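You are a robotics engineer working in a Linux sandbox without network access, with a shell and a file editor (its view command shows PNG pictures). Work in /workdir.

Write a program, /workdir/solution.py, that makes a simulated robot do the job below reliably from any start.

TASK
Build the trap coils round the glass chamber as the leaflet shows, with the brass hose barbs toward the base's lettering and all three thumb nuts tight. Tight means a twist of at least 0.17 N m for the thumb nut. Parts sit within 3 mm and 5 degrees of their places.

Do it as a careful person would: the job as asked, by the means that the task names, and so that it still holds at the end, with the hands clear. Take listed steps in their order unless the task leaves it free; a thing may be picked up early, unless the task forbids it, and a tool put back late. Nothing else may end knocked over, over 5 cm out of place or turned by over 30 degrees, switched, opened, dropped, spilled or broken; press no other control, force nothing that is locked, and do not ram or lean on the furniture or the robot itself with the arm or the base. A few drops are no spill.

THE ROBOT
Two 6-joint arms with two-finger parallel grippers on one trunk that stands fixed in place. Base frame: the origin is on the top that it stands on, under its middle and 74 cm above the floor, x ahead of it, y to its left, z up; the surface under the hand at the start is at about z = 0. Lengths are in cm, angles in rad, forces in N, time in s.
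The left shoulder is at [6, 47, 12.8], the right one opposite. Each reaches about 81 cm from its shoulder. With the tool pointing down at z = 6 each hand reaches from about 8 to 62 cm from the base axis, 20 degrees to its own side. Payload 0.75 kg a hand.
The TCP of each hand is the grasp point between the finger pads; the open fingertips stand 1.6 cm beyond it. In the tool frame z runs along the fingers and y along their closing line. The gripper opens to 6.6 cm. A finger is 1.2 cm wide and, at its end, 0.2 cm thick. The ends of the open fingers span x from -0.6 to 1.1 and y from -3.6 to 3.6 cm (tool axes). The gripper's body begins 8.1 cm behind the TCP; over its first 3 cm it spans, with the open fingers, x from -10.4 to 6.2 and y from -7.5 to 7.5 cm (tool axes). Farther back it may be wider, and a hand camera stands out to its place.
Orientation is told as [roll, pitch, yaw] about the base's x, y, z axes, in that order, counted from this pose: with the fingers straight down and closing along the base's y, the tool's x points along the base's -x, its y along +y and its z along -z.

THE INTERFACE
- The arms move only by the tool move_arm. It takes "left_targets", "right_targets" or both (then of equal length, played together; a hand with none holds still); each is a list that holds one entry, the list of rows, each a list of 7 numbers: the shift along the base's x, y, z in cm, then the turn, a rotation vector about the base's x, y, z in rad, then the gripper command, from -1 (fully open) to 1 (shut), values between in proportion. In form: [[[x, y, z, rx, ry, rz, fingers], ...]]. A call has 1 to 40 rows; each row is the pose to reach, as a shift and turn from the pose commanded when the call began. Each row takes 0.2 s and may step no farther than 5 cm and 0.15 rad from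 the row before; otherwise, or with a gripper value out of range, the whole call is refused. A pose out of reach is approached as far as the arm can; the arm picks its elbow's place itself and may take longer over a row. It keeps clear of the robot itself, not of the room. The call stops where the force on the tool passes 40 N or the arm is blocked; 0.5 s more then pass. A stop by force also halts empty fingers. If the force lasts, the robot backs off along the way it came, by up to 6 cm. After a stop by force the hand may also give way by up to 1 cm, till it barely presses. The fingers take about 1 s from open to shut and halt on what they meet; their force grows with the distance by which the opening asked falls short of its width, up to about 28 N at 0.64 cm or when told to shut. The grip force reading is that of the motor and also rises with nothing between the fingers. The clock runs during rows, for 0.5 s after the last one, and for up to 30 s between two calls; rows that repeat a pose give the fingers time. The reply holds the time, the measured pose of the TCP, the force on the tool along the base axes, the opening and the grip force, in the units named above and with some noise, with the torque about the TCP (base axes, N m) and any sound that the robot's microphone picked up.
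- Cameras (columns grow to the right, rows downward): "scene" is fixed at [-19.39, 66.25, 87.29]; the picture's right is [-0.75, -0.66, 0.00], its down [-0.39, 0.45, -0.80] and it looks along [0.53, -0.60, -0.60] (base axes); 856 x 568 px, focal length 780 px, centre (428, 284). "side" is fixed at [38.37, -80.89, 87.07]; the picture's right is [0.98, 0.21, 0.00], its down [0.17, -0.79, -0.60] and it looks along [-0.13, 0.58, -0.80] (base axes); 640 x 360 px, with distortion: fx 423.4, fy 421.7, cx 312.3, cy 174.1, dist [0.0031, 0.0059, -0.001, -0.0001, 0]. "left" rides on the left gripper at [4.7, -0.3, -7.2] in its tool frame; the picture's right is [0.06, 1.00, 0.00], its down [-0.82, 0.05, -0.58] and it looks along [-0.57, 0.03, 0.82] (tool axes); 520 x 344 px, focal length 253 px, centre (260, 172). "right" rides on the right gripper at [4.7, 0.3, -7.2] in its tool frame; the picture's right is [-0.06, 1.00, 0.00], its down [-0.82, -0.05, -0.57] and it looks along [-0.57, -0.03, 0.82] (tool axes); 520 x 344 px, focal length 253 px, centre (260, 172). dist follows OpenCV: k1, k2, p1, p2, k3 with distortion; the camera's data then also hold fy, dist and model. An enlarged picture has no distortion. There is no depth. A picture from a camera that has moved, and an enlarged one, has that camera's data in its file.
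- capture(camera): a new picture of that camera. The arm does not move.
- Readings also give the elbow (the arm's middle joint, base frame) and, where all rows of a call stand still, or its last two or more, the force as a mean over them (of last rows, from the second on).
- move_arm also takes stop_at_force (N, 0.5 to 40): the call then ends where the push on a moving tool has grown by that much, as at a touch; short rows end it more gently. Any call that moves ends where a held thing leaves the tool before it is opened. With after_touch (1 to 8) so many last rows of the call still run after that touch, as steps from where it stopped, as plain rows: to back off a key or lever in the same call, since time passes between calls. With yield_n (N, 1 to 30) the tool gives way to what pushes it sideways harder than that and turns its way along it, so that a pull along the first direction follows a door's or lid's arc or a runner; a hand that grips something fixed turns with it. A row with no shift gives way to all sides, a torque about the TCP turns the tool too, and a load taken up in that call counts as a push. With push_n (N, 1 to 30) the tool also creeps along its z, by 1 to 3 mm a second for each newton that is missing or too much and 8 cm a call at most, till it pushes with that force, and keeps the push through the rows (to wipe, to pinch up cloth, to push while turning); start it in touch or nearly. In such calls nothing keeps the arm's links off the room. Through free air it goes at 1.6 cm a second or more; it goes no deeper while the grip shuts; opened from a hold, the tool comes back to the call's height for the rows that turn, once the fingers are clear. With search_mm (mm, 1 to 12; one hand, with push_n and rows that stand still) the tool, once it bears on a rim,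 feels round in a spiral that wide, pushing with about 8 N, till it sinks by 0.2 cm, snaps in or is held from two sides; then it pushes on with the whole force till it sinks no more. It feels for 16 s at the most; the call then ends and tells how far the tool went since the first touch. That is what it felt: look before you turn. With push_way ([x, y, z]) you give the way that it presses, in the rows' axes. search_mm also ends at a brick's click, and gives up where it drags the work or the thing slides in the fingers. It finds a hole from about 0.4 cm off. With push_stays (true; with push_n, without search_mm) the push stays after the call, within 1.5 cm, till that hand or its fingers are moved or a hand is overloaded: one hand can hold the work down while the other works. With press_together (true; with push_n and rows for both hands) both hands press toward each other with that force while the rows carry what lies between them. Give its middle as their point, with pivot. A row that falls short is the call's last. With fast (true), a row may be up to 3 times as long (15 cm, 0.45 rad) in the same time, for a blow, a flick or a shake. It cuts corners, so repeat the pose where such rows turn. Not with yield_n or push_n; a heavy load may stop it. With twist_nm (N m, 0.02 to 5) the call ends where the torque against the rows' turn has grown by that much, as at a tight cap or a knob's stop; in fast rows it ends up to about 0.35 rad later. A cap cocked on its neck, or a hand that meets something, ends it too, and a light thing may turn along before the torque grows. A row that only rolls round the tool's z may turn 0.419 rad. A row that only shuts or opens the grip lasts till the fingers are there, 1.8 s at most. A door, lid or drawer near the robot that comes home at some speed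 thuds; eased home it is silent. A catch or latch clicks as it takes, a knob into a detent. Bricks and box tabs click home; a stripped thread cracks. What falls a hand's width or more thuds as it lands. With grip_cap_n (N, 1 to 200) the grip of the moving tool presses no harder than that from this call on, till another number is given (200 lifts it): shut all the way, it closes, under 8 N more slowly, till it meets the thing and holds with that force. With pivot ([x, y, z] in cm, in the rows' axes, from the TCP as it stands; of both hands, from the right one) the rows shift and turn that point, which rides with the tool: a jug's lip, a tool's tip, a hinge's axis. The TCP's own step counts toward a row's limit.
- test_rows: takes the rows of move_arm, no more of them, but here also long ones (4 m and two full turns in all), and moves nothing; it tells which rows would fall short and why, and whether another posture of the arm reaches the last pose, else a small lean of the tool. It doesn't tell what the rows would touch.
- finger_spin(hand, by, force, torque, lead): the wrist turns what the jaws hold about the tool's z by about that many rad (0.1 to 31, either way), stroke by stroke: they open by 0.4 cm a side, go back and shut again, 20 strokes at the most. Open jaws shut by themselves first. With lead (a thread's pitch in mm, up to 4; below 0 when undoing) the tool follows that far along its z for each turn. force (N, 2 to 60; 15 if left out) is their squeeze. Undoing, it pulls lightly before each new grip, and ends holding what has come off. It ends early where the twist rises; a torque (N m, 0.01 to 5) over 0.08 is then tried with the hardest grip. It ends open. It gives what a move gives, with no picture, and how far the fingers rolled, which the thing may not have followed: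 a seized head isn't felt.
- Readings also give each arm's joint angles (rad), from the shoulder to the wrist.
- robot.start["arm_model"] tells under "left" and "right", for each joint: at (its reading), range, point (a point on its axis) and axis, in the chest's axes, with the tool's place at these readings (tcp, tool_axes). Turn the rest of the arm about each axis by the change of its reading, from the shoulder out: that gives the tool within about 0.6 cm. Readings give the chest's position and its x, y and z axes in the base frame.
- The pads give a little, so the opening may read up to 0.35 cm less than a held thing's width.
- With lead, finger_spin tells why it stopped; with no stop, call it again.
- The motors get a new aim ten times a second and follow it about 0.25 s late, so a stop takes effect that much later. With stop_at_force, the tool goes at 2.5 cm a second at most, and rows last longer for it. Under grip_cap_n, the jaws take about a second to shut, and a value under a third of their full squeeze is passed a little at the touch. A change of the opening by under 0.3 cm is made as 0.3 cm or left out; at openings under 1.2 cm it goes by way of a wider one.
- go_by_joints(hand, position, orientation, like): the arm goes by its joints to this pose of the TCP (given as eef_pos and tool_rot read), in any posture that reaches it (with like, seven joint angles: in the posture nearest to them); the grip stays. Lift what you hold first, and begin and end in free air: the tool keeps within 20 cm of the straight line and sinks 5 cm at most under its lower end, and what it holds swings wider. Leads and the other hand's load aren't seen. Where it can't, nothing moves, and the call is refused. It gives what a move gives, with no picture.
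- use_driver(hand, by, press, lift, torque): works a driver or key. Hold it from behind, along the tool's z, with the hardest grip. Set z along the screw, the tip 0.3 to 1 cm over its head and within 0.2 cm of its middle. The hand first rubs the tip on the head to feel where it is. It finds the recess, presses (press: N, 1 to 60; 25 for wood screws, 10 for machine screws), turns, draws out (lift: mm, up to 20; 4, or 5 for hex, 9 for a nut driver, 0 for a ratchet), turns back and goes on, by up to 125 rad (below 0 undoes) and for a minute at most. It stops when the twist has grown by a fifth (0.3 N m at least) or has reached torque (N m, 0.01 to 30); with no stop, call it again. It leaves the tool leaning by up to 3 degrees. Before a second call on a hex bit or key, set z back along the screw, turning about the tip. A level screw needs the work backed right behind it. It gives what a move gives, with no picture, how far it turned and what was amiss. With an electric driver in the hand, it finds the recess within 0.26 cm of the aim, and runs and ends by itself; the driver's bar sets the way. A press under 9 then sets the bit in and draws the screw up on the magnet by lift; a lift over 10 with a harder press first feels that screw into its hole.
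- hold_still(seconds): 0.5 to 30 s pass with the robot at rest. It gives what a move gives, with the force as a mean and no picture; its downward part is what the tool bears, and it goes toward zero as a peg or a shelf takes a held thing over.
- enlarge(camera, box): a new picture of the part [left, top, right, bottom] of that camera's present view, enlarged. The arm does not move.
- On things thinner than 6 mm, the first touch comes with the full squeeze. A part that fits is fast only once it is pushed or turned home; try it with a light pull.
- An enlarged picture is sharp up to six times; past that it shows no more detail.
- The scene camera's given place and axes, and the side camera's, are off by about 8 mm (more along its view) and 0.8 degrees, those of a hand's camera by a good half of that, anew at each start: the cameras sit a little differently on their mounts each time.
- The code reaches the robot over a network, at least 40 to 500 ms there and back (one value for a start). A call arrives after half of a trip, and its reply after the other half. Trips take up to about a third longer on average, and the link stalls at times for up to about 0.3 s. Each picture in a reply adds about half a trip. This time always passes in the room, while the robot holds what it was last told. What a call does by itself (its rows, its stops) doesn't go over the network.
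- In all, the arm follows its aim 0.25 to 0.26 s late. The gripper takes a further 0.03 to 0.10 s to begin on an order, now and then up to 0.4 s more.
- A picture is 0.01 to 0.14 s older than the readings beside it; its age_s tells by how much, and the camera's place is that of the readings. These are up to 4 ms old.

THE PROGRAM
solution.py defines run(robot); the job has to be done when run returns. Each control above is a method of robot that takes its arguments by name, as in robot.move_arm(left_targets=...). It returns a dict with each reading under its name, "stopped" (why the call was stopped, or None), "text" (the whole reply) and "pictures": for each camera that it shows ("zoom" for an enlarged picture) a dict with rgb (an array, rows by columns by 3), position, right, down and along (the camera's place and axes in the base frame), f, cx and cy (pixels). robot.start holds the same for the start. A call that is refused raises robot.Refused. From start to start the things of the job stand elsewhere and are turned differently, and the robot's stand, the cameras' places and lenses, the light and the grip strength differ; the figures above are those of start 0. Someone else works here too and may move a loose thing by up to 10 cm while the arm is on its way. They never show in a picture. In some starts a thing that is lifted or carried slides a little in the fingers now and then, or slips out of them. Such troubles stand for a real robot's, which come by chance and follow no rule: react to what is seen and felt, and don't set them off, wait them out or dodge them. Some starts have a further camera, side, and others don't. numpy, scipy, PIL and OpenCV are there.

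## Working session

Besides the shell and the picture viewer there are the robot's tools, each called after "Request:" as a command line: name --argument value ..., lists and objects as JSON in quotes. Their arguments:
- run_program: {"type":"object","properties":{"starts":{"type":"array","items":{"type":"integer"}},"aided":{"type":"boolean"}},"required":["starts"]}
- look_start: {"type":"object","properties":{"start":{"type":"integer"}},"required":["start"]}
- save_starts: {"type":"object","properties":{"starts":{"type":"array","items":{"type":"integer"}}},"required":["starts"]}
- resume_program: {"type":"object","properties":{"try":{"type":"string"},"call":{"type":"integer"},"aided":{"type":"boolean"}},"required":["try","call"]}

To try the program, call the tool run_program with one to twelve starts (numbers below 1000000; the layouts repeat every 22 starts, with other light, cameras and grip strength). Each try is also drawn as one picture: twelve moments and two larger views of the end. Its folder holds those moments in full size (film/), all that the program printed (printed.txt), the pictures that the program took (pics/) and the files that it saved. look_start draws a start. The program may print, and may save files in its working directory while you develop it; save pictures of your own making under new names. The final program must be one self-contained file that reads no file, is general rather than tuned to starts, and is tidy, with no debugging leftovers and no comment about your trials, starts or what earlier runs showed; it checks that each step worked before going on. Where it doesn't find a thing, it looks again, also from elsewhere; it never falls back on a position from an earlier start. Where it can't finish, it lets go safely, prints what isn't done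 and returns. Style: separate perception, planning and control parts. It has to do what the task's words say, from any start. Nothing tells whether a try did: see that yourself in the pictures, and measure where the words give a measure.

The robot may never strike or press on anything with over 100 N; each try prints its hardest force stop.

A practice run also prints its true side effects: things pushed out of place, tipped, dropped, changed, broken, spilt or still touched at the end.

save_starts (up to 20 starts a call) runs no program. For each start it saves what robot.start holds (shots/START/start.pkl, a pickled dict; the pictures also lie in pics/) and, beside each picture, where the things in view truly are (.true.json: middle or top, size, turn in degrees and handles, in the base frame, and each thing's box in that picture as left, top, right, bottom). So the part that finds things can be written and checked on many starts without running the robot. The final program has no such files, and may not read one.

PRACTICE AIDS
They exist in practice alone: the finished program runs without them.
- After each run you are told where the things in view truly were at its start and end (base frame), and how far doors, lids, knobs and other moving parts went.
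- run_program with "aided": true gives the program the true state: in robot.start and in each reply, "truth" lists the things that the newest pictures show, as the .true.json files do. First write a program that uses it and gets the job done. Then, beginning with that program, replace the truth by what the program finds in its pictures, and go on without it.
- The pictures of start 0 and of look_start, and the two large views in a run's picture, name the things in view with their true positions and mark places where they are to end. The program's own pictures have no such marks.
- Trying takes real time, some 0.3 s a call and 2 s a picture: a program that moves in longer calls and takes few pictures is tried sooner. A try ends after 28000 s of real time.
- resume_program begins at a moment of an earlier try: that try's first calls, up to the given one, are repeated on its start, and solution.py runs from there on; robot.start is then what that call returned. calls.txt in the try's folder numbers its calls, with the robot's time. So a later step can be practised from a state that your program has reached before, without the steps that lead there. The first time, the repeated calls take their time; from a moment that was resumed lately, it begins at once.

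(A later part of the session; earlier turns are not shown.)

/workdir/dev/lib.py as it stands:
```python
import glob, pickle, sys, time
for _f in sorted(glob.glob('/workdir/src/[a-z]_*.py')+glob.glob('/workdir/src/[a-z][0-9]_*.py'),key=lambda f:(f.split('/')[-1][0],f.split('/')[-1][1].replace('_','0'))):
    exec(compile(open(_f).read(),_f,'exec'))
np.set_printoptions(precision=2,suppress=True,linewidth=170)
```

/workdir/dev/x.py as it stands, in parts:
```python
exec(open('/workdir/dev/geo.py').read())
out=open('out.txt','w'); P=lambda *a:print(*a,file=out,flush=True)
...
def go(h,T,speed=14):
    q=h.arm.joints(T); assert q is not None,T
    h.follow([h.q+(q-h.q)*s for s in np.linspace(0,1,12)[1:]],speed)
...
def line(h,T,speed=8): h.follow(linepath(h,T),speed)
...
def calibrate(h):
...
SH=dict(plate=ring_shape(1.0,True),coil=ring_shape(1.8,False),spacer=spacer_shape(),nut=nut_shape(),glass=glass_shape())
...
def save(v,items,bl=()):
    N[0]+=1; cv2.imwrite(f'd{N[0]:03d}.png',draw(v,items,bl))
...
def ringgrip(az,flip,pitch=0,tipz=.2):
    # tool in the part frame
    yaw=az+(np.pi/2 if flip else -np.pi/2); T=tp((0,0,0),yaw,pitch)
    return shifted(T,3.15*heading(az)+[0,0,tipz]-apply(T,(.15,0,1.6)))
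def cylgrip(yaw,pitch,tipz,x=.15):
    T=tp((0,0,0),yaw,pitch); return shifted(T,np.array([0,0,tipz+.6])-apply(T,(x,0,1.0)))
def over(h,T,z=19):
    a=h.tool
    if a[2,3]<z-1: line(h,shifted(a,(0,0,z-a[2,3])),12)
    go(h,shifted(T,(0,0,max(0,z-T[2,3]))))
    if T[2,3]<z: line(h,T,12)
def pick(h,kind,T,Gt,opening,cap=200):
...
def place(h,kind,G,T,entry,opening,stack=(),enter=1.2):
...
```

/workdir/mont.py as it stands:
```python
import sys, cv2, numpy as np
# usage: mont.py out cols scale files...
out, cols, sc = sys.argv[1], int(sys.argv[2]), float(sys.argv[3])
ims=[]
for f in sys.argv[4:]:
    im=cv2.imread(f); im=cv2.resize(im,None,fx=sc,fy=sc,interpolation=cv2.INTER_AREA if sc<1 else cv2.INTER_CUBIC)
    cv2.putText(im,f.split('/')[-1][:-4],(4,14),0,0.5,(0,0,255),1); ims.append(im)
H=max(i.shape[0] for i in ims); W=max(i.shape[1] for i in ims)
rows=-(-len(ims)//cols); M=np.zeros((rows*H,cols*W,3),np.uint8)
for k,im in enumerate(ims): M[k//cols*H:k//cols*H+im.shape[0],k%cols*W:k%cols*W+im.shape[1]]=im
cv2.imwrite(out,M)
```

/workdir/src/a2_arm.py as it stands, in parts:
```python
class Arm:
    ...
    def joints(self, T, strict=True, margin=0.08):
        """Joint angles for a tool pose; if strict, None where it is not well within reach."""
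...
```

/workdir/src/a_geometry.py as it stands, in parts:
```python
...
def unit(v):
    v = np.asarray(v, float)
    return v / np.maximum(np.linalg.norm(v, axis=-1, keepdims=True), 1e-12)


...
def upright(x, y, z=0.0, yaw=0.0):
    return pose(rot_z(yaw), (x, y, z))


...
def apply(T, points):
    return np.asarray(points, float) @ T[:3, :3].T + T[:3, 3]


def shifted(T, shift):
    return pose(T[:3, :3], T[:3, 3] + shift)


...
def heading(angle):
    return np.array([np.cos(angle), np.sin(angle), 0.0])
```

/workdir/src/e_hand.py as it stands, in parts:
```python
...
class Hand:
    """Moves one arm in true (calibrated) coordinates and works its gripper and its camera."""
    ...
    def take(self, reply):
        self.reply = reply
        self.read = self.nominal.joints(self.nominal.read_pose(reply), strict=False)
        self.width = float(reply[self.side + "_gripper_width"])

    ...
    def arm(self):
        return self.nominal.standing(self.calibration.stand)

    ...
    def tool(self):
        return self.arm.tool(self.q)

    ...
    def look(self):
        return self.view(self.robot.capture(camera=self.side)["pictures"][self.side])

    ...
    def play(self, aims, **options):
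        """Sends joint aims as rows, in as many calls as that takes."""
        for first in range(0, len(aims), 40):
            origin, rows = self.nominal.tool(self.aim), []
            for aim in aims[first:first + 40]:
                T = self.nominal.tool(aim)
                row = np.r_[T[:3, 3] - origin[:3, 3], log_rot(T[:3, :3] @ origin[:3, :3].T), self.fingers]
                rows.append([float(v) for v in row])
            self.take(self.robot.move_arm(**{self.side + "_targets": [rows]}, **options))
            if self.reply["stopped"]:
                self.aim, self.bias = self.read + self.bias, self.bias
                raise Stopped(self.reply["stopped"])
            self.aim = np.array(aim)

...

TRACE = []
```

View /tmp/a.png

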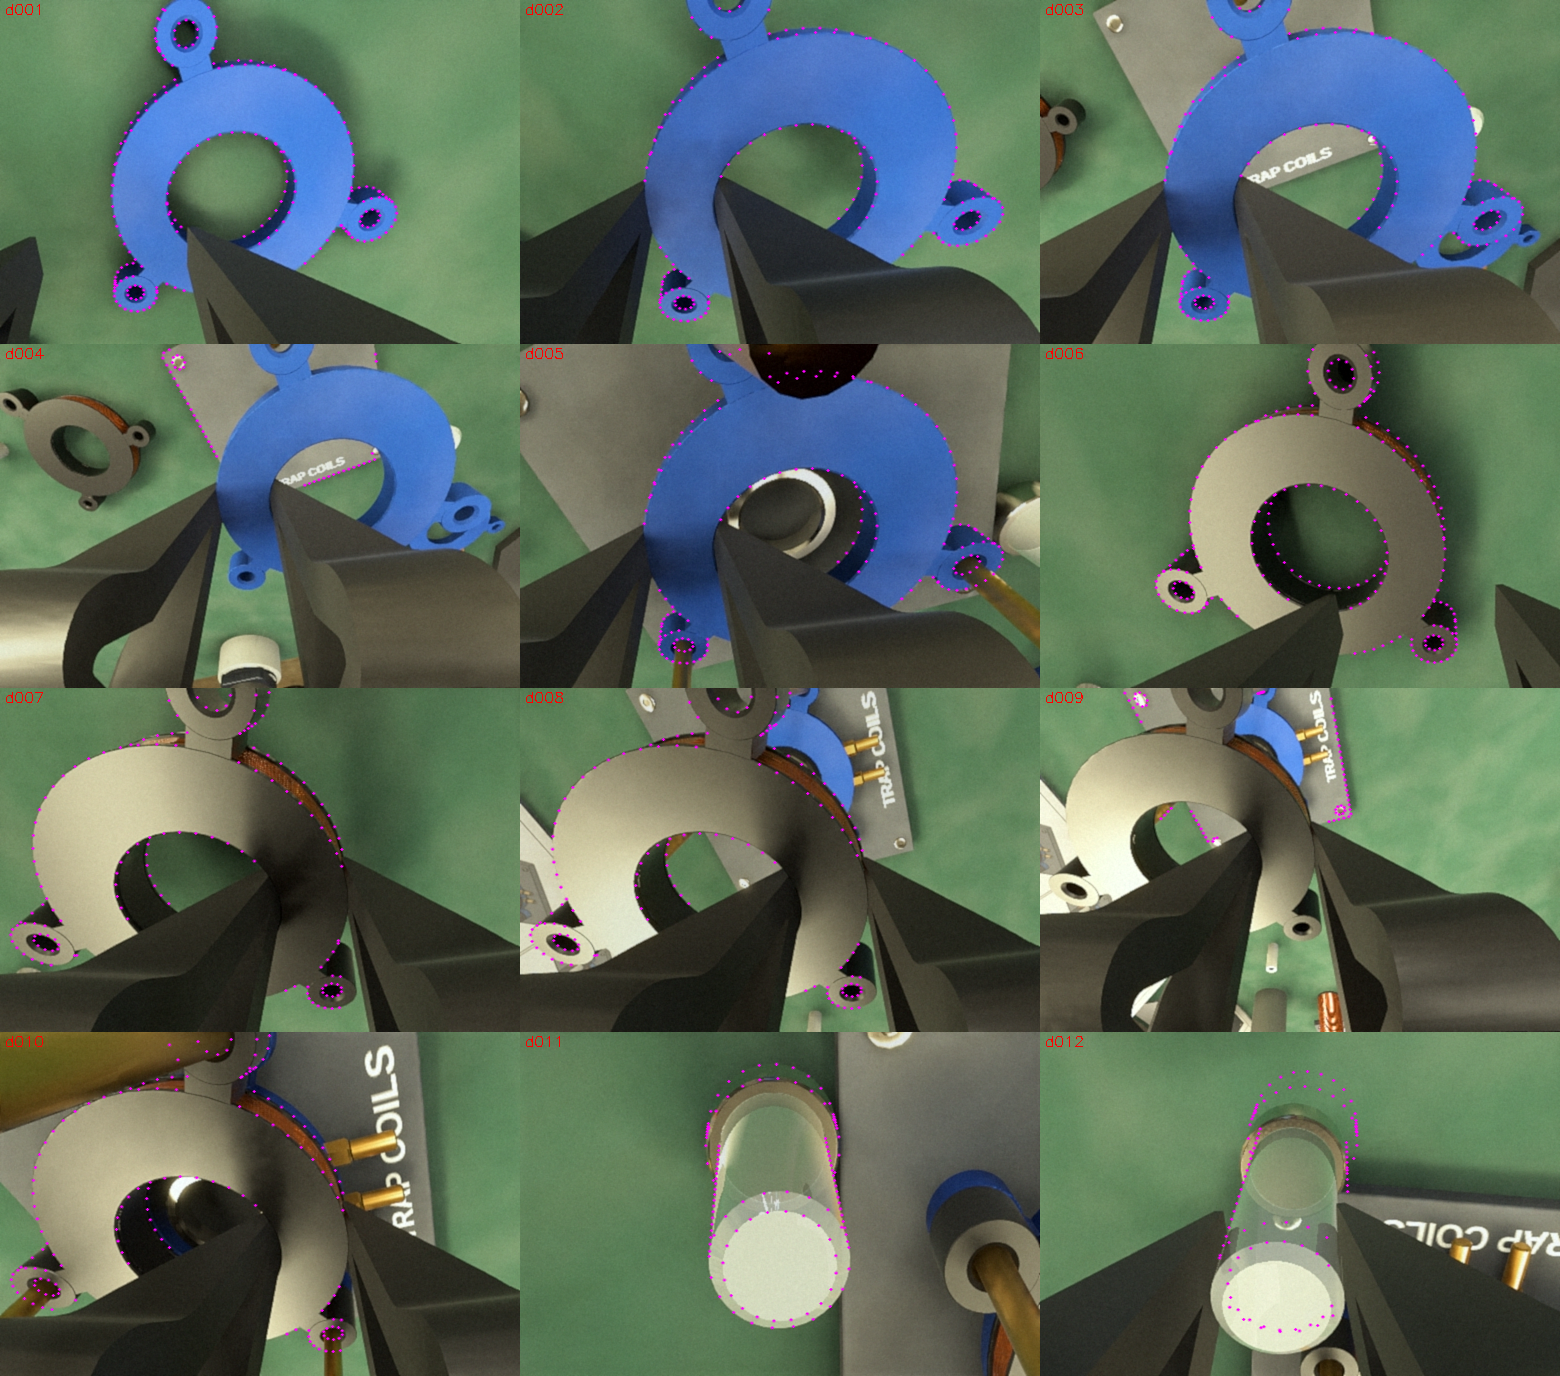

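```bash
cd /workdir; python3 - <<'E'
p='/workdir/src/e_hand.py'; s=open(p).read()
s=s.replace('''            self.take(self.robot.move_arm(**{self.side + "_targets": [rows]}, **options))
''','''            before = self.read
            self.take(self.robot.move_arm(**{self.side + "_targets": [rows]}, **options))
            LOG.append(dict(aims=np.array(aims[first:first + 40]), before=before, after=self.read, aim0=self.aim, width=self.width, fingers=self.fingers, force=self.reply[self.side + "_contact_force"]))
''').replace("TRACE = []","TRACE, LOG = [], []")
open(p,'w').write(s)
E
cat > solution.py <<'E'
exec(open('/workdir/dev/x.py').read())
def run(robot):
  try: run2(robot)
  finally: pickle.dump(LOG,open('log.pkl','wb'))
def run2(robot):
    h=Hand(robot,'right',upright(-35,18)); calibrate(h)
    def at(x,y,yaw=0,back=0): 
        e=heading((yaw+90)*DEG); return upright(x-34.8-back*e[0],y+18.7-back*e[1],0,(yaw+90)*DEG)
    st=[]
    def ring(kind,T,z,az,flip,tipz,k=0):
        Gt=ringgrip(az*DEG,flip,0,tipz); G=pick(h,kind,T,Gt,3.4); D=upright(0,0,z,k*120*DEG); place(h,kind,G,D,ROD_TOP,2.7,st); st.append((SH[kind],D,.05))
    def best(kind,T,z,tipz):
        c=[]
        for k in range(1 if kind=='plate' else 3):
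          for a in ((60,-60) if kind=='plate' else (60,180,300)):
            for flip in(0,1):
                az=a+((20 if flip else -12) if z<3 else 0); Gt=ringgrip(az*DEG,flip,0,tipz); D=upright(0,0,z,k*120*DEG)
                q1,q2,q3=h.arm.joints(T@Gt),h.arm.joints(D@Gt),h.arm.joints(shifted(T@Gt,(0,0,15)))
                if q1 is not None and q2 is not None and q3 is not None: c.append((abs(q1[5])+abs(q2[5]),az,flip,k))
        _,az,flip,k=min(c); P(kind,az,flip,k); ring(kind,T,z,az,flip,tipz,k)
    best('plate',at(16.7,-11.2,150,.05),1,.2)
    best('coil',at(38.4,-2.9,172,.975),2,.5)
    T=at(30.7,-27,-90); G=pick(h,'glass',T,cylgrip(60*DEG,0,5.5),3.6,12); place(h,'glass',G,upright(0,0,1),SOCKET_TOP,2.8,st,.97); st.append((SH['glass'],upright(0,0,1),.05))
    for (x,y),yaw,pitch,k in(((49.6,-16.7),1.5,0,0),((41.4,5.7),1,-.3,1),((49.5,6.9),.9,-.62,2)):
        T=at(x,y,-90); G=pick(h,'spacer',T,cylgrip(yaw,pitch,1.8),3); D=upright(*RODS[k][:2],3.8); place(h,'spacer',G,D,ROD_TOP,2.4,st); st.append((SH['spacer'],D,.05))
    best('coil',at(45.2,-34.7,-90,.975),7.4,.75)
    best('plate',at(16.4,-30.9,-80,.05),9.2,.2)
    for (x,y),k in(((36.6,-38.2),2),):
        T=at(x,y,-90); G=pick(h,'nut',T,cylgrip(0,0,.3,0),3.8); D=upright(*RODS[k][:2],10.2); place(h,'nut',G,D,ROD_TOP,3.4,st,.5)
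        for i in range(6):
            r=robot.finger_spin(hand='right',by=31,torque=.25,lead=1.0); h.take(r); P(r['text'][:900]); P(h.tool[:3,3]); w=h.look(); save(w,[])
E
```

```text
(no output)
```

Request:
run_program --starts '[0]'

```text
start 0: the program crashed; ended at 100 s after 67 calls; force stops 0; side effects: none; picture: runs/011_start0/film.png
truly, at the start (base frame, cm): cooling plate middle [16.7, -11.2, 0.5], turned 150.0 degrees; magnet coil middle [38.4, -2.9, 0.9], turned 172.0 degrees; cooling plate middle [16.4, -30.9, 0.5], turned -80.0 degrees; magnet coil middle [45.2, -34.7, 0.9], turned -90.0 degrees; glass trap chamber middle [30.7, -27.0, 3.5], turned -97.0 degrees; spacer middle [41.4, 5.7, 1.8], turned 166.0 degrees; spacer middle [49.5, 6.9, 1.8], turned -164.0 degrees; spacer middle [49.6, -16.7, 1.8], turned 144.0 degrees; thumb nut middle [49.7, -48.7, 0.7], turned 9.0 degrees; thumb nut middle [36.6, -38.2, 0.7], turned 102.0 degrees; thumb nut middle [55.6, -47.1, 0.7], turned 87.0 degrees; heater sleeve middle [35.8, 47.8, 2.9], turned -90.0 degrees; narrow shield tube middle [45.8, 50.3, 4.5], turned -90.0 degrees; wide shield lid middle [28.8, 57.3, 0.8], turned -90.0 degrees; vapour cell middle [27.3, 22.8, 2.5], turned -90.0 degrees; copper solenoid middle [36.8, 21.8, 3.8], turned -90.0 degrees
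truly, at the end (base frame, cm): cooling plate middle [34.8, -18.7, 1.5], turned -90.0 degrees; magnet coil middle [38.4, -2.9, 0.9], turned 172.0 degrees; cooling plate middle [16.4, -30.9, 0.5], turned -80.0 degrees; magnet coil middle [45.2, -34.7, 0.9], turned -90.0 degrees; glass trap chamber middle [30.7, -27.0, 3.5], turned -97.0 degrees; spacer middle [41.4, 5.7, 1.8], turned 166.0 degrees; spacer middle [49.5, 6.9, 1.8], turned -164.0 degrees; spacer middle [49.6, -16.7, 1.8], turned 144.0 degrees; thumb nut middle [49.7, -48.7, 0.7], turned 9.0 degrees; thumb nut middle [36.6, -38.2, 0.7], turned 102.0 degrees; thumb nut middle [55.6, -47.1, 0.7], turned 87.0 degrees; leaflet middle [62.5, -18.0, 13.3], turned -90.0 degrees; heater sleeve middle [35.8, 47.8, 2.9], turned -90.0 degrees; narrow shield tube middle [45.8, 50.3, 4.5], turned -90.0 degrees; wide shield lid middle [28.8, 57.3, 0.8], turned -90.0 degrees; wide shield tube middle [46.3, 18.8, 5.9], turned -90.0 degrees
Traceback (most recent call last):
  File "solution.py", line 3, in run
    try: run2(robot)
         ~~~~^^^^^^^
  File "solution.py", line 22, in run2
    best('coil',at(38.4,-2.9,172,.975),2,.5)
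    ~~~~^^^^^^^^^^^^^^^^^^^^^^^^^^^^^^^^^^^^
  File "solution.py", line 20, in best
    _,az,flip,k=min(c); P(kind,az,flip,k); ring(kind,T,z,az,flip,tipz,k)
                                           ~~~~^^^^^^^^^^^^^^^^^^^^^^^^^
  File "solution.py", line 11, in ring
    Gt=ringgrip(az*DEG,flip,0,tipz); G=pick(h,kind,T,Gt,3.4); D=upright(0,0,z,k*120*DEG); place(h,kind,G,D,ROD_TOP,2.7,st); st.append((SH[kind],D,.05))
                                       ~~~~^^^^^^^^^^^^^^^^^
  File "<string>", line 67, in pick
  File "<string>", line 63, in over
  File "<string>", line 6, in go
AssertionError: [[ 0.17 -0.98  0.    0.61]
 [-0.98 -0.17  0.   16.37]
 [ 0.    0.   -1.   19.  ]
 [ 0.    0.    0.    1.  ]]
```

```bash
cd /workdir; python3 - <<'E'
p='dev/x.py'; s=open(p).read()
s=s.replace("    go(h,shifted(T,(0,0,max(0,z-T[2,3]))))\n","    go(h,pulled(h,shifted(T,(0,0,max(0,z-T[2,3])))))\n").replace("line(h,shifted(a,(0,0,z-a[2,3])),12)","line(h,pulled(h,shifted(a,(0,0,z-a[2,3]))),12)")
s=s.replace("def over(","""def pulled(h,T):
    while h.arm.joints(T) is None: T=shifted(T,.5*unit((apply(h.arm.stand,h.arm.shoulder)-T[:3,3])*[1,1,0]))
    return T
def over(""")
open(p,'w').write(s)
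E
```

```text
(no output)
```

Request:
run_program --starts '[0]'

```text
start 0: the program ran to its end; ended at 577 s after 357 calls; force stops 0; side effects: none; picture: runs/012_start0/film.png
truly, at the start (base frame, cm): cooling plate middle [16.7, -11.2, 0.5], turned 150.0 degrees; magnet coil middle [38.4, -2.9, 0.9], turned 172.0 degrees; cooling plate middle [16.4, -30.9, 0.5], turned -80.0 degrees; magnet coil middle [45.2, -34.7, 0.9], turned -90.0 degrees; glass trap chamber middle [30.7, -27.0, 3.5], turned -97.0 degrees; spacer middle [41.4, 5.7, 1.8], turned 166.0 degrees; spacer middle [49.5, 6.9, 1.8], turned -164.0 degrees; spacer middle [49.6, -16.7, 1.8], turned 144.0 degrees; thumb nut middle [49.7, -48.7, 0.7], turned 9.0 degrees; thumb nut middle [36.6, -38.2, 0.7], turned 102.0 degrees; thumb nut middle [55.6, -47.1, 0.7], turned 87.0 degrees; heater sleeve middle [35.8, 47.8, 2.9], turned -90.0 degrees; narrow shield tube middle [45.8, 50.3, 4.5], turned -90.0 degrees; wide shield lid middle [28.8, 57.3, 0.8], turned -90.0 degrees; vapour cell middle [27.3, 22.8, 2.5], turned -90.0 degrees; copper solenoid middle [36.8, 21.8, 3.8], turned -90.0 degrees
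truly, at the end (base frame, cm): cooling plate middle [34.9, -18.8, 1.5], turned -90.0 degrees; magnet coil middle [34.3, -19.6, 2.9], turned 150.0 degrees; cooling plate middle [35.4, -18.7, 11.5], turned -80.0 degrees; magnet coil middle [35.7, -18.8, 8.3], turned -90.0 degrees; glass trap chamber middle [34.8, -18.7, 4.5], turned -92.0 degrees; spacer middle [32.2, -14.2, 5.6], turned 164.0 degrees; spacer middle [32.3, -23.2, 5.6], turned -149.0 degrees; spacer middle [40.1, -18.8, 5.6], turned 152.0 degrees; thumb nut middle [49.7, -48.7, 0.7], turned 9.0 degrees; thumb nut middle [32.5, -21.6, 11.4], turned 2.0 degrees; thumb nut middle [55.6, -47.1, 0.7], turned 87.0 degrees; leaflet middle [62.5, -18.0, 13.3], turned -90.0 degrees; heater sleeve middle [35.8, 47.8, 2.9], turned -90.0 degrees; narrow shield tube middle [45.8, 50.3, 4.5], turned -90.0 degrees; wide shield lid middle [28.8, 57.3, 0.8], turned -90.0 degrees; vapour cell middle [27.3, 22.8, 2.5], turned -90.0 degrees
```

```bash
cd /workdir/runs/012_start0; cut -c1-420 out.txt | tail -n +18; ls d*.png | wc -l
```

```text
 inhand coil 0.7 242 d [ 0.16 -0.28 -0.26] [ 0.01 -0.01  0.01] sd [0.09 0.16 0.06] [0.01 0.01 0.01] inTool [ 0.19 -3.08  2.07] w 1.83
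 sight 0.96 55 [-0.02 -0.04 -0.02] [-0.01  0.01  0.  ] tip [-0.02  0.02  0.  ]
 hover True 3 [ 0.08  0.33 -0.01] [-0.05 -0.01 -0.02] F[-0.3, 0.7, -3.0]
 entered [-0.07 -0.03  0.01] [-0.01 -0.04 -0.01] F[-1.4, -0.5, -6.8]
 down [-0.11  0.28  0.31] [-0.05 -0.02  0.02] F[1.1, 1.6, -4.7]
 inhand coil 0.62 246 d [-0.2   1.32  0.33] [-0.01 -0.   -0.01] sd [0.13 0.21 0.08] [0.01 0.01 0.01] inTool [ 0.19 -3.08  2.08] w 1.83
 locate glass 0.76 [-4.1  -8.23  0.03] moved [-0.    0.07] -0.0
 at grasp [ 0.19 -0.3   0.22] [0.09 0.01 0.32] F[0.0, 0.5, -1.1] -> [-0.31 -0.1  -0.12] [ 0.08 -0.07  0.06] F[1.5, 0.4, -0.3] 6
 shut 1.92 10.5 [ 0.1  -0.06  0.11] [-0.    0.06  0.01] F[0.7, -0.6, 0.0]
 inhand glass 0.73 179 d [-0.42  1.09  0.  ] [-0.05 -0.09  0.05] sd [0.09 0.08 0.06] [0.01 0.01 0.02] inTool [0.24 0.1  7.11] w 1.92
 inhand glass 0.75 177 d [-0.57 -0.47 -0.  ] [ 0.04 -0.08 -0.14] sd [0.11 0.09 0.06] [0.01 0.01 0.02] inTool [0.29 0.03 7.26] w 1.92
 sight 0.85 88 [-0.17  0.04 -0.06] [-0.03  0.   -0.01] tip [-0.02  0.04 -0.01]
 hover True 8 [-0.18 -0.29 -0.05] [ 0.03 -0.01  0.06] F[1.2, 0.5, -0.7]
 entered [ 0.04 -0.14 -0.09] [-0.07  0.    0.07] F[-1.7, -2.0, -1.9]
 inhand glass 0.78 176 d [ 0.54 -0.39  0.  ] [ 0.07  0.08 -0.  ] sd [0.11 0.09 0.06] [0.01 0.01 0.02] inTool [0.2  0.02 7.27] w 1.92
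 locate spacer 0.99 [14.78  2.07  0.04] moved [-0.02  0.07] -0.0
 at grasp [-0.23  0.61 -0.15] [-0.4  -0.03 -0.21] F[-3.9, -2.7, -1.6] -> [-0.25 -0.31  0.12] [0.03 0.02 0.01] F[2.2, 1.4, -0.1] 11
 shut 1.24 28.0 [-0.25  0.43 -0.  ] [-0.16 -0.08  0.03] F[-1.9, -0.8, 0.1]
 inhand spacer 0.9 81 d [ 1.09 -0.38  0.  ] [0.   0.05 0.21] sd [0.21 0.12 0.06] [0.01 0.02 0.04] inTool [0.11 0.01 3.2 ] w 1.24
 inhand spacer 0.88 80 d [-0.07 -0.03  0.  ] [ 0.    0.   -0.01] sd [0.21 0.12 0.06] [0.01 0.02 0.04] inTool [0.11 0.01 3.21] w 1.24
 sight 0.79 152 [-0.05 -0.03  0.02] [0.02 0.03 0.01] tip [0.01 0.04 0.01]
 hover True 9 [-0.13 -0.1  -0.05] [ 0.04 -0.01  0.07] F[-3.4, -3.0, -2.9]
 entered [0.16 0.08 0.05] [-0.04  0.1   0.01] F[-1.9, -1.5, -2.3]
 down [ 0.08 -0.1  -0.04] [0.   0.01 0.19] F[-4.0, -3.5, -1.4]
 inhand spacer 0.67 78 d [-1.12  0.31 -0.  ] [ 0.02  0.01 -0.13] sd [0.37 0.18 0.06] [0.01 0.03 0.08] inTool [ 0.1  -0.01  3.34] w 1.21
 locate spacer 1.0 [ 6.73 24.58  0.08] moved [0.13 0.18] 0.0
 at grasp [ 0.2  -0.2   0.05] [-0.18  0.06 -0.22] F[-5.4, -7.2, -1.5] -> [ 0.18 -0.98  0.13] [ 0.1   0.01 -0.04] F[5.7, 8.2, 0.2] 4
 shut 1.21 28.1 [-0.1   0.07 -0.11] [-0.04 -0.03 -0.02] F[2.0, 2.8, 0.3]
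 inhand spacer 0.93 91 d [-0.04 -0.81  0.  ] [ 0.   -0.14  0.15] sd [0.24 0.25 0.06] [0.01 0.02 0.03] inTool [ 0.98 -0.    3.05] w 1.21
 inhand spacer 0.93 92 d [ 0.05 -0.13  0.  ] [-0.   -0.01  0.02] sd [0.22 0.21 0.06] [0.01 0.01 0.02] inTool [ 0.98 -0.    3.04] w 1.21
 sight 0.82 103 [ 0.02 -0.08 -0.03] [ 0.01  0.02 -0.01] tip [-0.    0.02 -0.01]
 hover True 4 [ 0.04 -0.12 -0.91] [-0.    0.02  0.05] F[-2.4, -2.8, -1.8]
 entered [ 0.96 -0.54 -0.17] [0.11 0.33 0.81] F[0.2, 1.1, 2.2]
 locate spacer 0.94 [14.66 25.74  0.07] moved [-0.04  0.14] 0.0
 at grasp [-0.45  0.12 -0.07] [ 0.03 -0.18  0.1 ] F[0.3, -0.1, -0.8] -> [ 0.21 -0.17  0.11] [ 0.06  0.03 -0.02] F[3.3, 4.1, -0.2] 10
 shut 1.27 27.8 [-0.05  0.04  0.  ] [-0.01 -0.01 -0.  ] F[-1.2, -1.4, 0.3]
 inhand spacer 0.93 88 d [ 1.25 -0.64 -0.  ] [0.08 0.06 0.12] sd [0.34 0.48 0.06] [0.01 0.01 0.01] inTool [ 1.44 -0.    2.86] w 1.27
 inhand spacer 0.87 85 d [-1.46  1.83 -0.  ] [ 0.04  0.05 -0.07] sd [0.39 0.35 0.06] [0.01 0.01 0.01] inTool [1.44 0.01 2.96] w 1.21
 sight 0.82 102 [ 0.07 -0.06 -0.04] [ 0.04  0.03 -0.02] tip [ 0.02  0.01 -0.02]
 hover False 12 [ 0.06 -0.14  0.79] [ 0.09 -0.03  0.06] F[-0.4, 0.9, 0.8]
 entered [ 0.01 -0.02 -0.13] [ 0.06  0.01 -0.13] F[2.5, 2.4, -3.2]
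 down [ 0.46 -0.14  0.12] [0.08 0.06 0.21] F[-0.8, 0.4, 0.9]
 inhand spacer 0.62 84 d [ 0.41 -0.46  0.  ] [-0.    0.03 -0.1 ] sd [0.5  0.6  0.06] [0.02 0.02 0.02] inTool [1.49 0.02 3.06] w 1.21
coil 300 1 0
 locate coil 0.83 [  9.4  -15.95  -0.03] moved [-0.02  0.05] -0.3
 at grasp [-0.19  0.47  0.04] [-0.25 -0.08  0.07] F[-3.6, -0.7, -0.2] -> [-0.15  0.03  0.09] [-0.03 -0.01 -0.07] F[1.3, 0.5, -2.5] 6
 shut 1.95 28.2 [ 0.2  -0.02 -0.01] [-0.01  0.06  0.02] F[1.1, 0.4, 0.5]
 inhand coil 0.8 278 d [ 0.42 -0.34  1.66] [-0.09 -0.07 -0.06] sd [0.15 0.12 0.06] [0.   0.01 0.01] inTool [0.25 3.12 2.33] w 1.95
 inhand coil 0.76 277 d [-0.41  0.23  0.09] [ 0.02 -0.02  0.02] sd [0.15 0.12 0.06] [0.   0.01 0.01] inTool [0.24 3.1  2.31] w 1.95
 sight 0.97 46 [0.16 0.07 0.07] [ 0.02  0.02 -0.01] tip [ 0.04 -0.02 -0.01]
 hover True 3 [-0.36 -0.31 -0.1 ] [ 0.03  0.02 -0.05] F[2.2, 0.7, -2.9]
 entered [-0.18 -0.24 -0.05] [-0.05  0.01 -0.17] F[-1.2, -1.3, -6.1]
 down [ 0.1  -0.31 -0.02] [-0.02  0.03 -0.01] F[1.1, -0.1, -2.7]
 inhand coil 0.71 276 d [0.2  0.07 0.09] [-0.    0.01 -0.  ] sd [0.16 0.13 0.06] [0.   0.01 0.01] inTool [0.24 3.11 2.31] w 1.95
plate -60 1 0
 locate plate 0.93 [-18.44 -12.13   0.04] moved [0.01 0.08] 9.7
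 at grasp [ 0.04 -0.13  0.12] [ 0.09 -0.03  0.17] F[0.3, -1.0, -0.8] -> [-0.34  0.34 -0.1 ] [-0.04 -0.05 -0.02] F[0.6, -0.8, -1.9] 6
 shut 1.92 28.1 [ 0.09 -0.29  0.22] [0.1  0.03 0.03] F[1.8, -0.3, 0.1]
 inhand plate 0.5 287 d [-0.01 -0.17 -1.23] [-0.12 -0.15 -0.12] sd [0.2  0.21 0.12] [0.   0.01 0.01] inTool [0.27 3.1  1.89] w 1.89
 inhand plate 0.49 287 d [ 0.03  0.17 -0.08] [-0.01 -0.01 -0.02] sd [0.22 0.23 0.12] [0.   0.01 0.01] inTool [0.27 3.1  1.88] w 1.89
 sight 0.86 37 [-0.08  0.05 -0.07] [-0.02  0.01 -0.04] tip [-0.01  0.02 -0.04]
 hover True 10 [-0.02 -0.15 -0.01] [-0.03 -0.02  0.06] F[-1.5, 0.3, -1.3]
 entered [ 0.81 -0.94 -0.  ] [0.11 0.08 1.09] F[-5.1, -4.2, 6.7]
 locate nut 0.74 [  1.85 -19.42   0.01] moved [0.05 0.08] -0.0
 at grasp [ 0.15 -0.66  0.32] [ 0.1  -0.03  0.47] F[-0.7, 1.1, -1.0] -> [ 0.25 -0.15  0.09] [0.08 0.03 0.04] F[-0.1, -0.3, -1.1] 5
 shut 2.33 27.4 [-0.11  0.01  0.  ] [-0.   -0.01  0.01] F[-0.5, 0.4, -0.2]
 inhand nut 0.79 126 d [0.41 0.09 0.  ] [ 0.04  0.01 -0.05] sd [0.87 0.74 0.06] [0.04 0.02 0.04] inTool [ 0.03 -0.02  2.  ] w 2.33
 inhand nut 0.81 126 d [ 0.17 -0.78 -0.  ] [0.01 0.02 0.  ] sd [0.95 0.74 0.06] [0.04 0.02 0.05] inTool [ 0.02 -0.01  2.  ] w 2.33
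 sight 0.71 53 [ 0.13  0.07 -0.04] [ 0.02 -0.   -0.03] tip [ 0.03 -0.03 -0.03]
 hover False 12 [ 0.3  -0.08 -0.33] [0.1  0.08 0.17] F[2.8, 0.9, 10.9]
 entered [ 0.96 -1.15  0.07] [0.13 0.08 1.15] F[-0.1, -1.7, 25.4]
clock: 564.7
left_eef_pos: [29.99, 46.97, 32.41]
left_tool_rot: [0.002, 0.019, 0.002]
left_contact_force: [0.1, -1.1, -0.2]
left_mean force: [-0.08, -0.16, 0.09]
left_moment: [0.01, -0.01, 0.01]
left_gripper_width: 6.6
left_finger_force: 0.2
left_joint angles: [0.002, -0.332, 0.0, 1.588, -0.002, 1.906, 0.002]
left_elbow: [1.9, 47.01, 43.08]
right_eef_pos: [33.09, -22.98, 13.63]
right_tool_rot: [-0.004, 0.096, 1.239]
right_contact_force: [1.1, 0.8, 1.8]
right_mean force: [0.59, 0.71, 1.03]
right_moment: [-0.03, 0.09, -0.02]
right_gripper_width: 0.0
right_finger_force: 0.1
right_joint angles: [0.752, 0.105, 0.0, 1.752, -0.051, 1.368, -0.476]
right_elbow: [12.61, -40.8, 42.0]
chest position: [-0.01, -0.0, 12.81]
chest axes: [[1.0, 0.0, 0.0], [0.0, 1.0, 0.0], [0.0, 0.0, 1.0]]
fingers rolled: 1.92
strokes: 2
stopped: the grip shut on nothing
[-2.19 -3.67 13.91]
clock: 567.0
left_eef_pos: [29.99, 46.97, 32.41]
left_tool_rot: [0.002, 0.019, 0.002]
left_contact_force: [-0.4, 0.6, -0.4]
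left_mean force: [-0.14, 0.04, -0.09]
left_moment: [0.01, 0.0, -0.01]
left_gripper_width: 6.6
left_finger_force: 0.1
left_joint angles: [0.002, -0.332, 0.0, 1.588, -0.002, 1.906, 0.002]
left_elbow: [1.9, 47.01, 43.08]
right_eef_pos: [33.09, -22.99, 13.61]
right_tool_rot: [-0.004, 0.096, 1.239]
right_contact_force: [0.4, 0.8, 1.4]
right_mean force: [0.58, 0.56, 0.98]
right_moment: [-0.03, 0.07, -0.03]
right_gripper_width: 0.0
right_finger_force: 0.0
right_joint angles: [0.752, 0.105, 0.0, 1.752, -0.051, 1.367, -0.476]
right_elbow: [12.61, -40.8, 42.0]
chest position: [-0.01, -0.0, 12.81]
chest axes: [[1.0, 0.0, 0.0], [0.0, 1.0, 0.0], [0.0, 0.0, 1.0]]
fingers rolled: 0.0
strokes: 0
stopped: the jaws are shut, and hold nothing
[-2.19 -3.68 13.89]
clock: 569.3
left_eef_pos: [29.99, 46.97, 32.41]
left_tool_rot: [0.002, 0.019, 0.002]
left_contact_force: [0.0, -0.1, -0.5]
left_mean force: [0.18, 0.01, -0.16]
left_moment: [-0.01, 0.02, 0.01]
left_gripper_width: 6.6
left_finger_force: 0.0
left_joint angles: [0.002, -0.332, 0.0, 1.588, -0.002, 1.906, 0.002]
left_elbow: [1.9, 47.01, 43.08]
right_eef_pos: [33.08, -22.99, 13.6]
right_tool_rot: [-0.004, 0.096, 1.239]
right_contact_force: [0.3, 0.2, 0.0]
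right_mean force: [0.6, 0.49, 0.73]
right_moment: [-0.02, 0.08, -0.01]
right_gripper_width: 0.0
right_finger_force: 0.1
right_joint angles: [0.752, 0.105, 0.0, 1.754, -0.051, 1.367, -0.476]
right_elbow: [12.61, -40.8, 42.0]
chest position: [-0.01, -0.0, 12.81]
chest axes: [[1.0, 0.0, 0.0], [0.0, 1.0, 0.0], [0.0, 0.0, 1.0]]
fingers rolled: 0.0
strokes: 0
stopped: the jaws are shut, and hold nothing
[-2.2  -3.68 13.88]
clock: 571.7
left_eef_pos: [29.99, 46.97, 32.41]
left_tool_rot: [0.002, 0.019, 0.002]
left_contact_force: [-1.0, -0.8, -0.1]
left_mean force: [-0.17, -0.06, 0.23]
left_moment: [0.0, 0.02, -0.01]
left_gripper_width: 6.6
left_finger_force: 0.0
left_joint angles: [0.002, -0.332, 0.0, 1.588, -0.002, 1.906, 0.002]
left_elbow: [1.9, 47.01, 43.08]
right_eef_pos: [33.08, -23.0, 13.59]
right_tool_rot: [-0.004, 0.096, 1.239]
right_contact_force: [1.3, 0.6, 0.1]
right_mean force: [0.3, 0.5, 0.74]
right_moment: [-0.01, 0.07, 0.03]
right_gripper_width: 0.0
right_finger_force: 0.1
right_joint angles: [0.752, 0.105, 0.0, 1.754, -0.051, 1.367, -0.476]
right_elbow: [12.61, -40.8, 42.0]
chest position: [-0.01, -0.0, 12.81]
chest axes: [[1.0, 0.0, 0.0], [0.0, 1.0, 0.0], [0.0, 0.0, 1.0]]
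fingers rolled: 0.0
strokes: 0
stopped: the jaws are shut, and hold nothing
[-2.2  -3.69 13.87]
clock: 574.0
left_eef_pos: [29.99, 46.97, 32.41]
left_tool_rot: [0.002, 0.019, 0.002]
left_contact_force: [0.4, 0.2, -0.4]
left_mean force: [-0.01, -0.01, -0.22]
left_moment: [0.01, 0.04, -0.01]
left_gripper_width: 6.6
left_finger_force: 0.1
left_joint angles: [0.002, -0.332, 0.0, 1.588, -0.002, 1.906, 0.002]
left_elbow: [1.9, 47.01, 43.08]
right_eef_pos: [33.07, -23.01, 13.58]
right_tool_rot: [-0.004, 0.096, 1.239]
right_contact_force: [0.0, 0.1, 0.3]
right_mean force: [0.12, 0.32, 0.51]
right_moment: [-0.06, 0.06, 0.01]
right_gripper_width: 0.0
right_finger_force: 0.0
right_joint angles: [0.752, 0.105, 0.0, 1.754, -0.051, 1.367, -0.476]
right_elbow: [12.61, -40.8, 42.0]
chest position: [-0.01, -0.0, 12.81]
chest axes: [[1.0, 0.0, 0.0], [0.0, 1.0, 0.0], [0.0, 0.0, 1.0]]
fingers rolled: 0.0
strokes: 0
stopped: the jaws are shut, and hold nothing
[-2.21 -3.7  13.86]
clock: 576.3
left_eef_pos: [29.99, 46.97, 32.41]
left_tool_rot: [0.002, 0.019, 0.002]
left_contact_force: [-0.4, 0.5, 1.1]
left_mean force: [-0.02, 0.3, -0.07]
left_moment: [0.02, 0.01, -0.01]
left_gripper_width: 6.6
left_finger_force: 0.0
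left_joint angles: [0.002, -0.332, 0.0, 1.588, -0.002, 1.906, 0.002]
left_elbow: [1.9, 47.01, 43.08]
right_eef_pos: [33.07, -23.0, 13.61]
right_tool_rot: [-0.004, 0.096, 1.239]
right_contact_force: [-0.2, -0.2, 0.4]
right_mean force: [0.34, 0.08, 0.45]
right_moment: [-0.01, 0.06, -0.02]
right_gripper_width: 0.0
right_finger_force: 0.1
right_joint angles: [0.752, 0.105, 0.0, 1.754, -0.051, 1.367, -0.476]
right_elbow: [12.61, -40.8, 42.0]
chest position: [-0.01, -0.0, 12.81]
chest axes: [[1.0, 0.0, 0.0], [0.0, 1.0, 0.0], [0.0, 0.0, 1.0]]
fingers rolled: 0.0
strokes: 0
stopped: the jaws are shut, and hold nothing
[-2.21 -3.69 13.89]
48
```

```bash
cd /workdir/runs/012_start0; python3 ../../mont.py /tmp/a.png 3 1 d02[1-4].png d03[5-9].png d04[0-2].png
```

```text
(no output)
```

View /tmp/a.png

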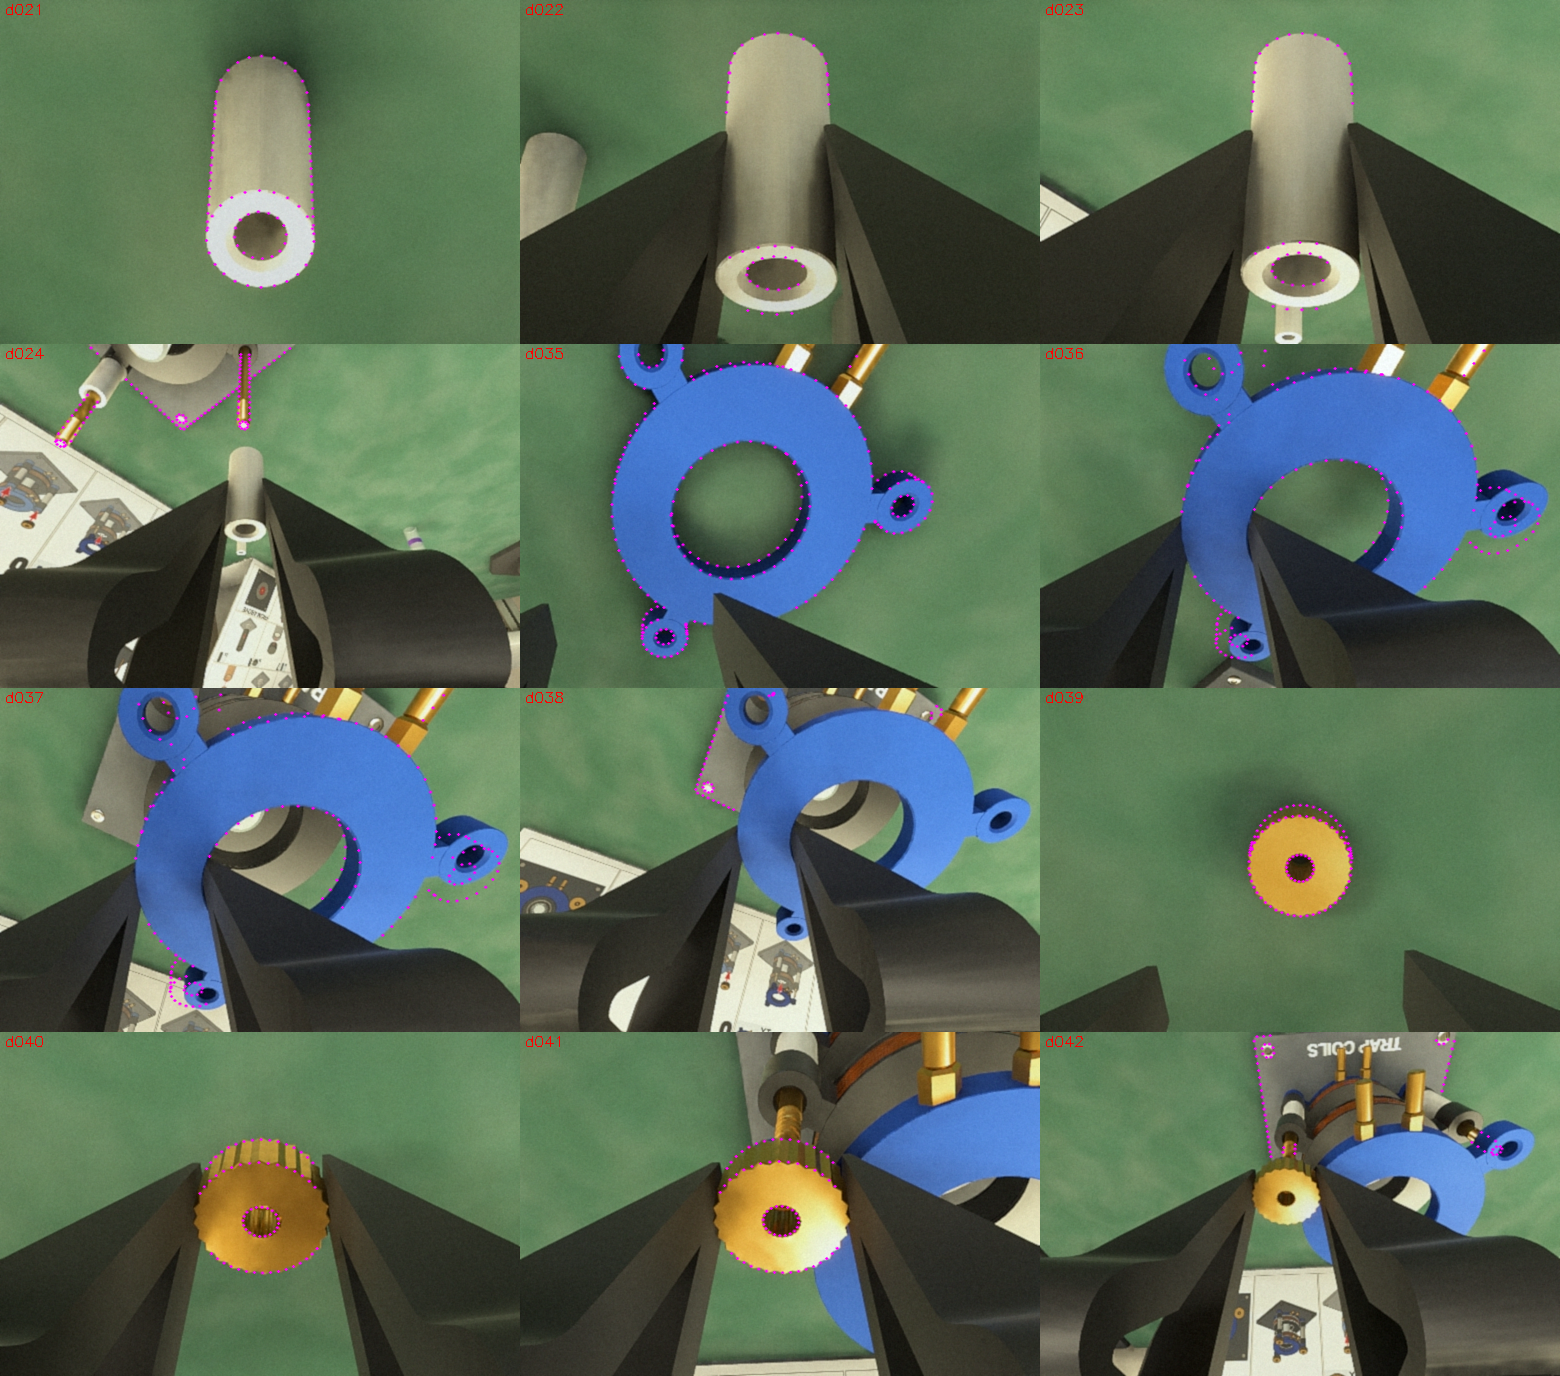

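```bash
cd /workdir; cat > /tmp/f.py <<'E'
exec(open('/workdir/dev/geo.py').read())
import matplotlib; matplotlib.use('Agg'); import matplotlib.pyplot as plt
L=pickle.load(open('runs/012_start0/log.pkl','rb'))
fig,ax=plt.subplots(6,1,figsize=(17,15))
for i,l in enumerate(L):
    A=l['aims']; 
    if len(A)<3 or np.abs(A-l['aim0']).max()<1e-9: continue
    push=A[-2]; mv=l['after']-l['before']; e=(push-l['after'])*1e3; way=np.sign(np.round((A[-2]-A[-1])*1e3,1)); rest=(A[-1]-l['after'])*1e3
    for j in range(6):
        if way[j]==0: 
            ax[j].plot(i,rest[j],'k.' if abs(mv[j])<5e-4 else 'kx',ms=3); continue
        c='r' if way[j]>0 else 'b'; m='o' if len(A)>3 else '^'
        ax[j].plot(i,e[j],m,color=c,mfc=c if abs(mv[j])>7e-4 else 'none',ms=5)
    if l['width']<2.4:
        for j in range(6): ax[j].axvspan(i-.5,i+.5,color='y',alpha=.1)
for a in ax:a.grid()
plt.tight_layout(); plt.savefig('/tmp/a.png',dpi=90)
E
python3 /tmp/f.py
```

```text
Traceback (most recent call last):
  File "/tmp/f.py", line 2, in <module>
    import matplotlib; matplotlib.use('Agg'); import matplotlib.pyplot as plt
    ^^^^^^^^^^^^^^^^^
ModuleNotFoundError: No module named 'matplotlib'
```

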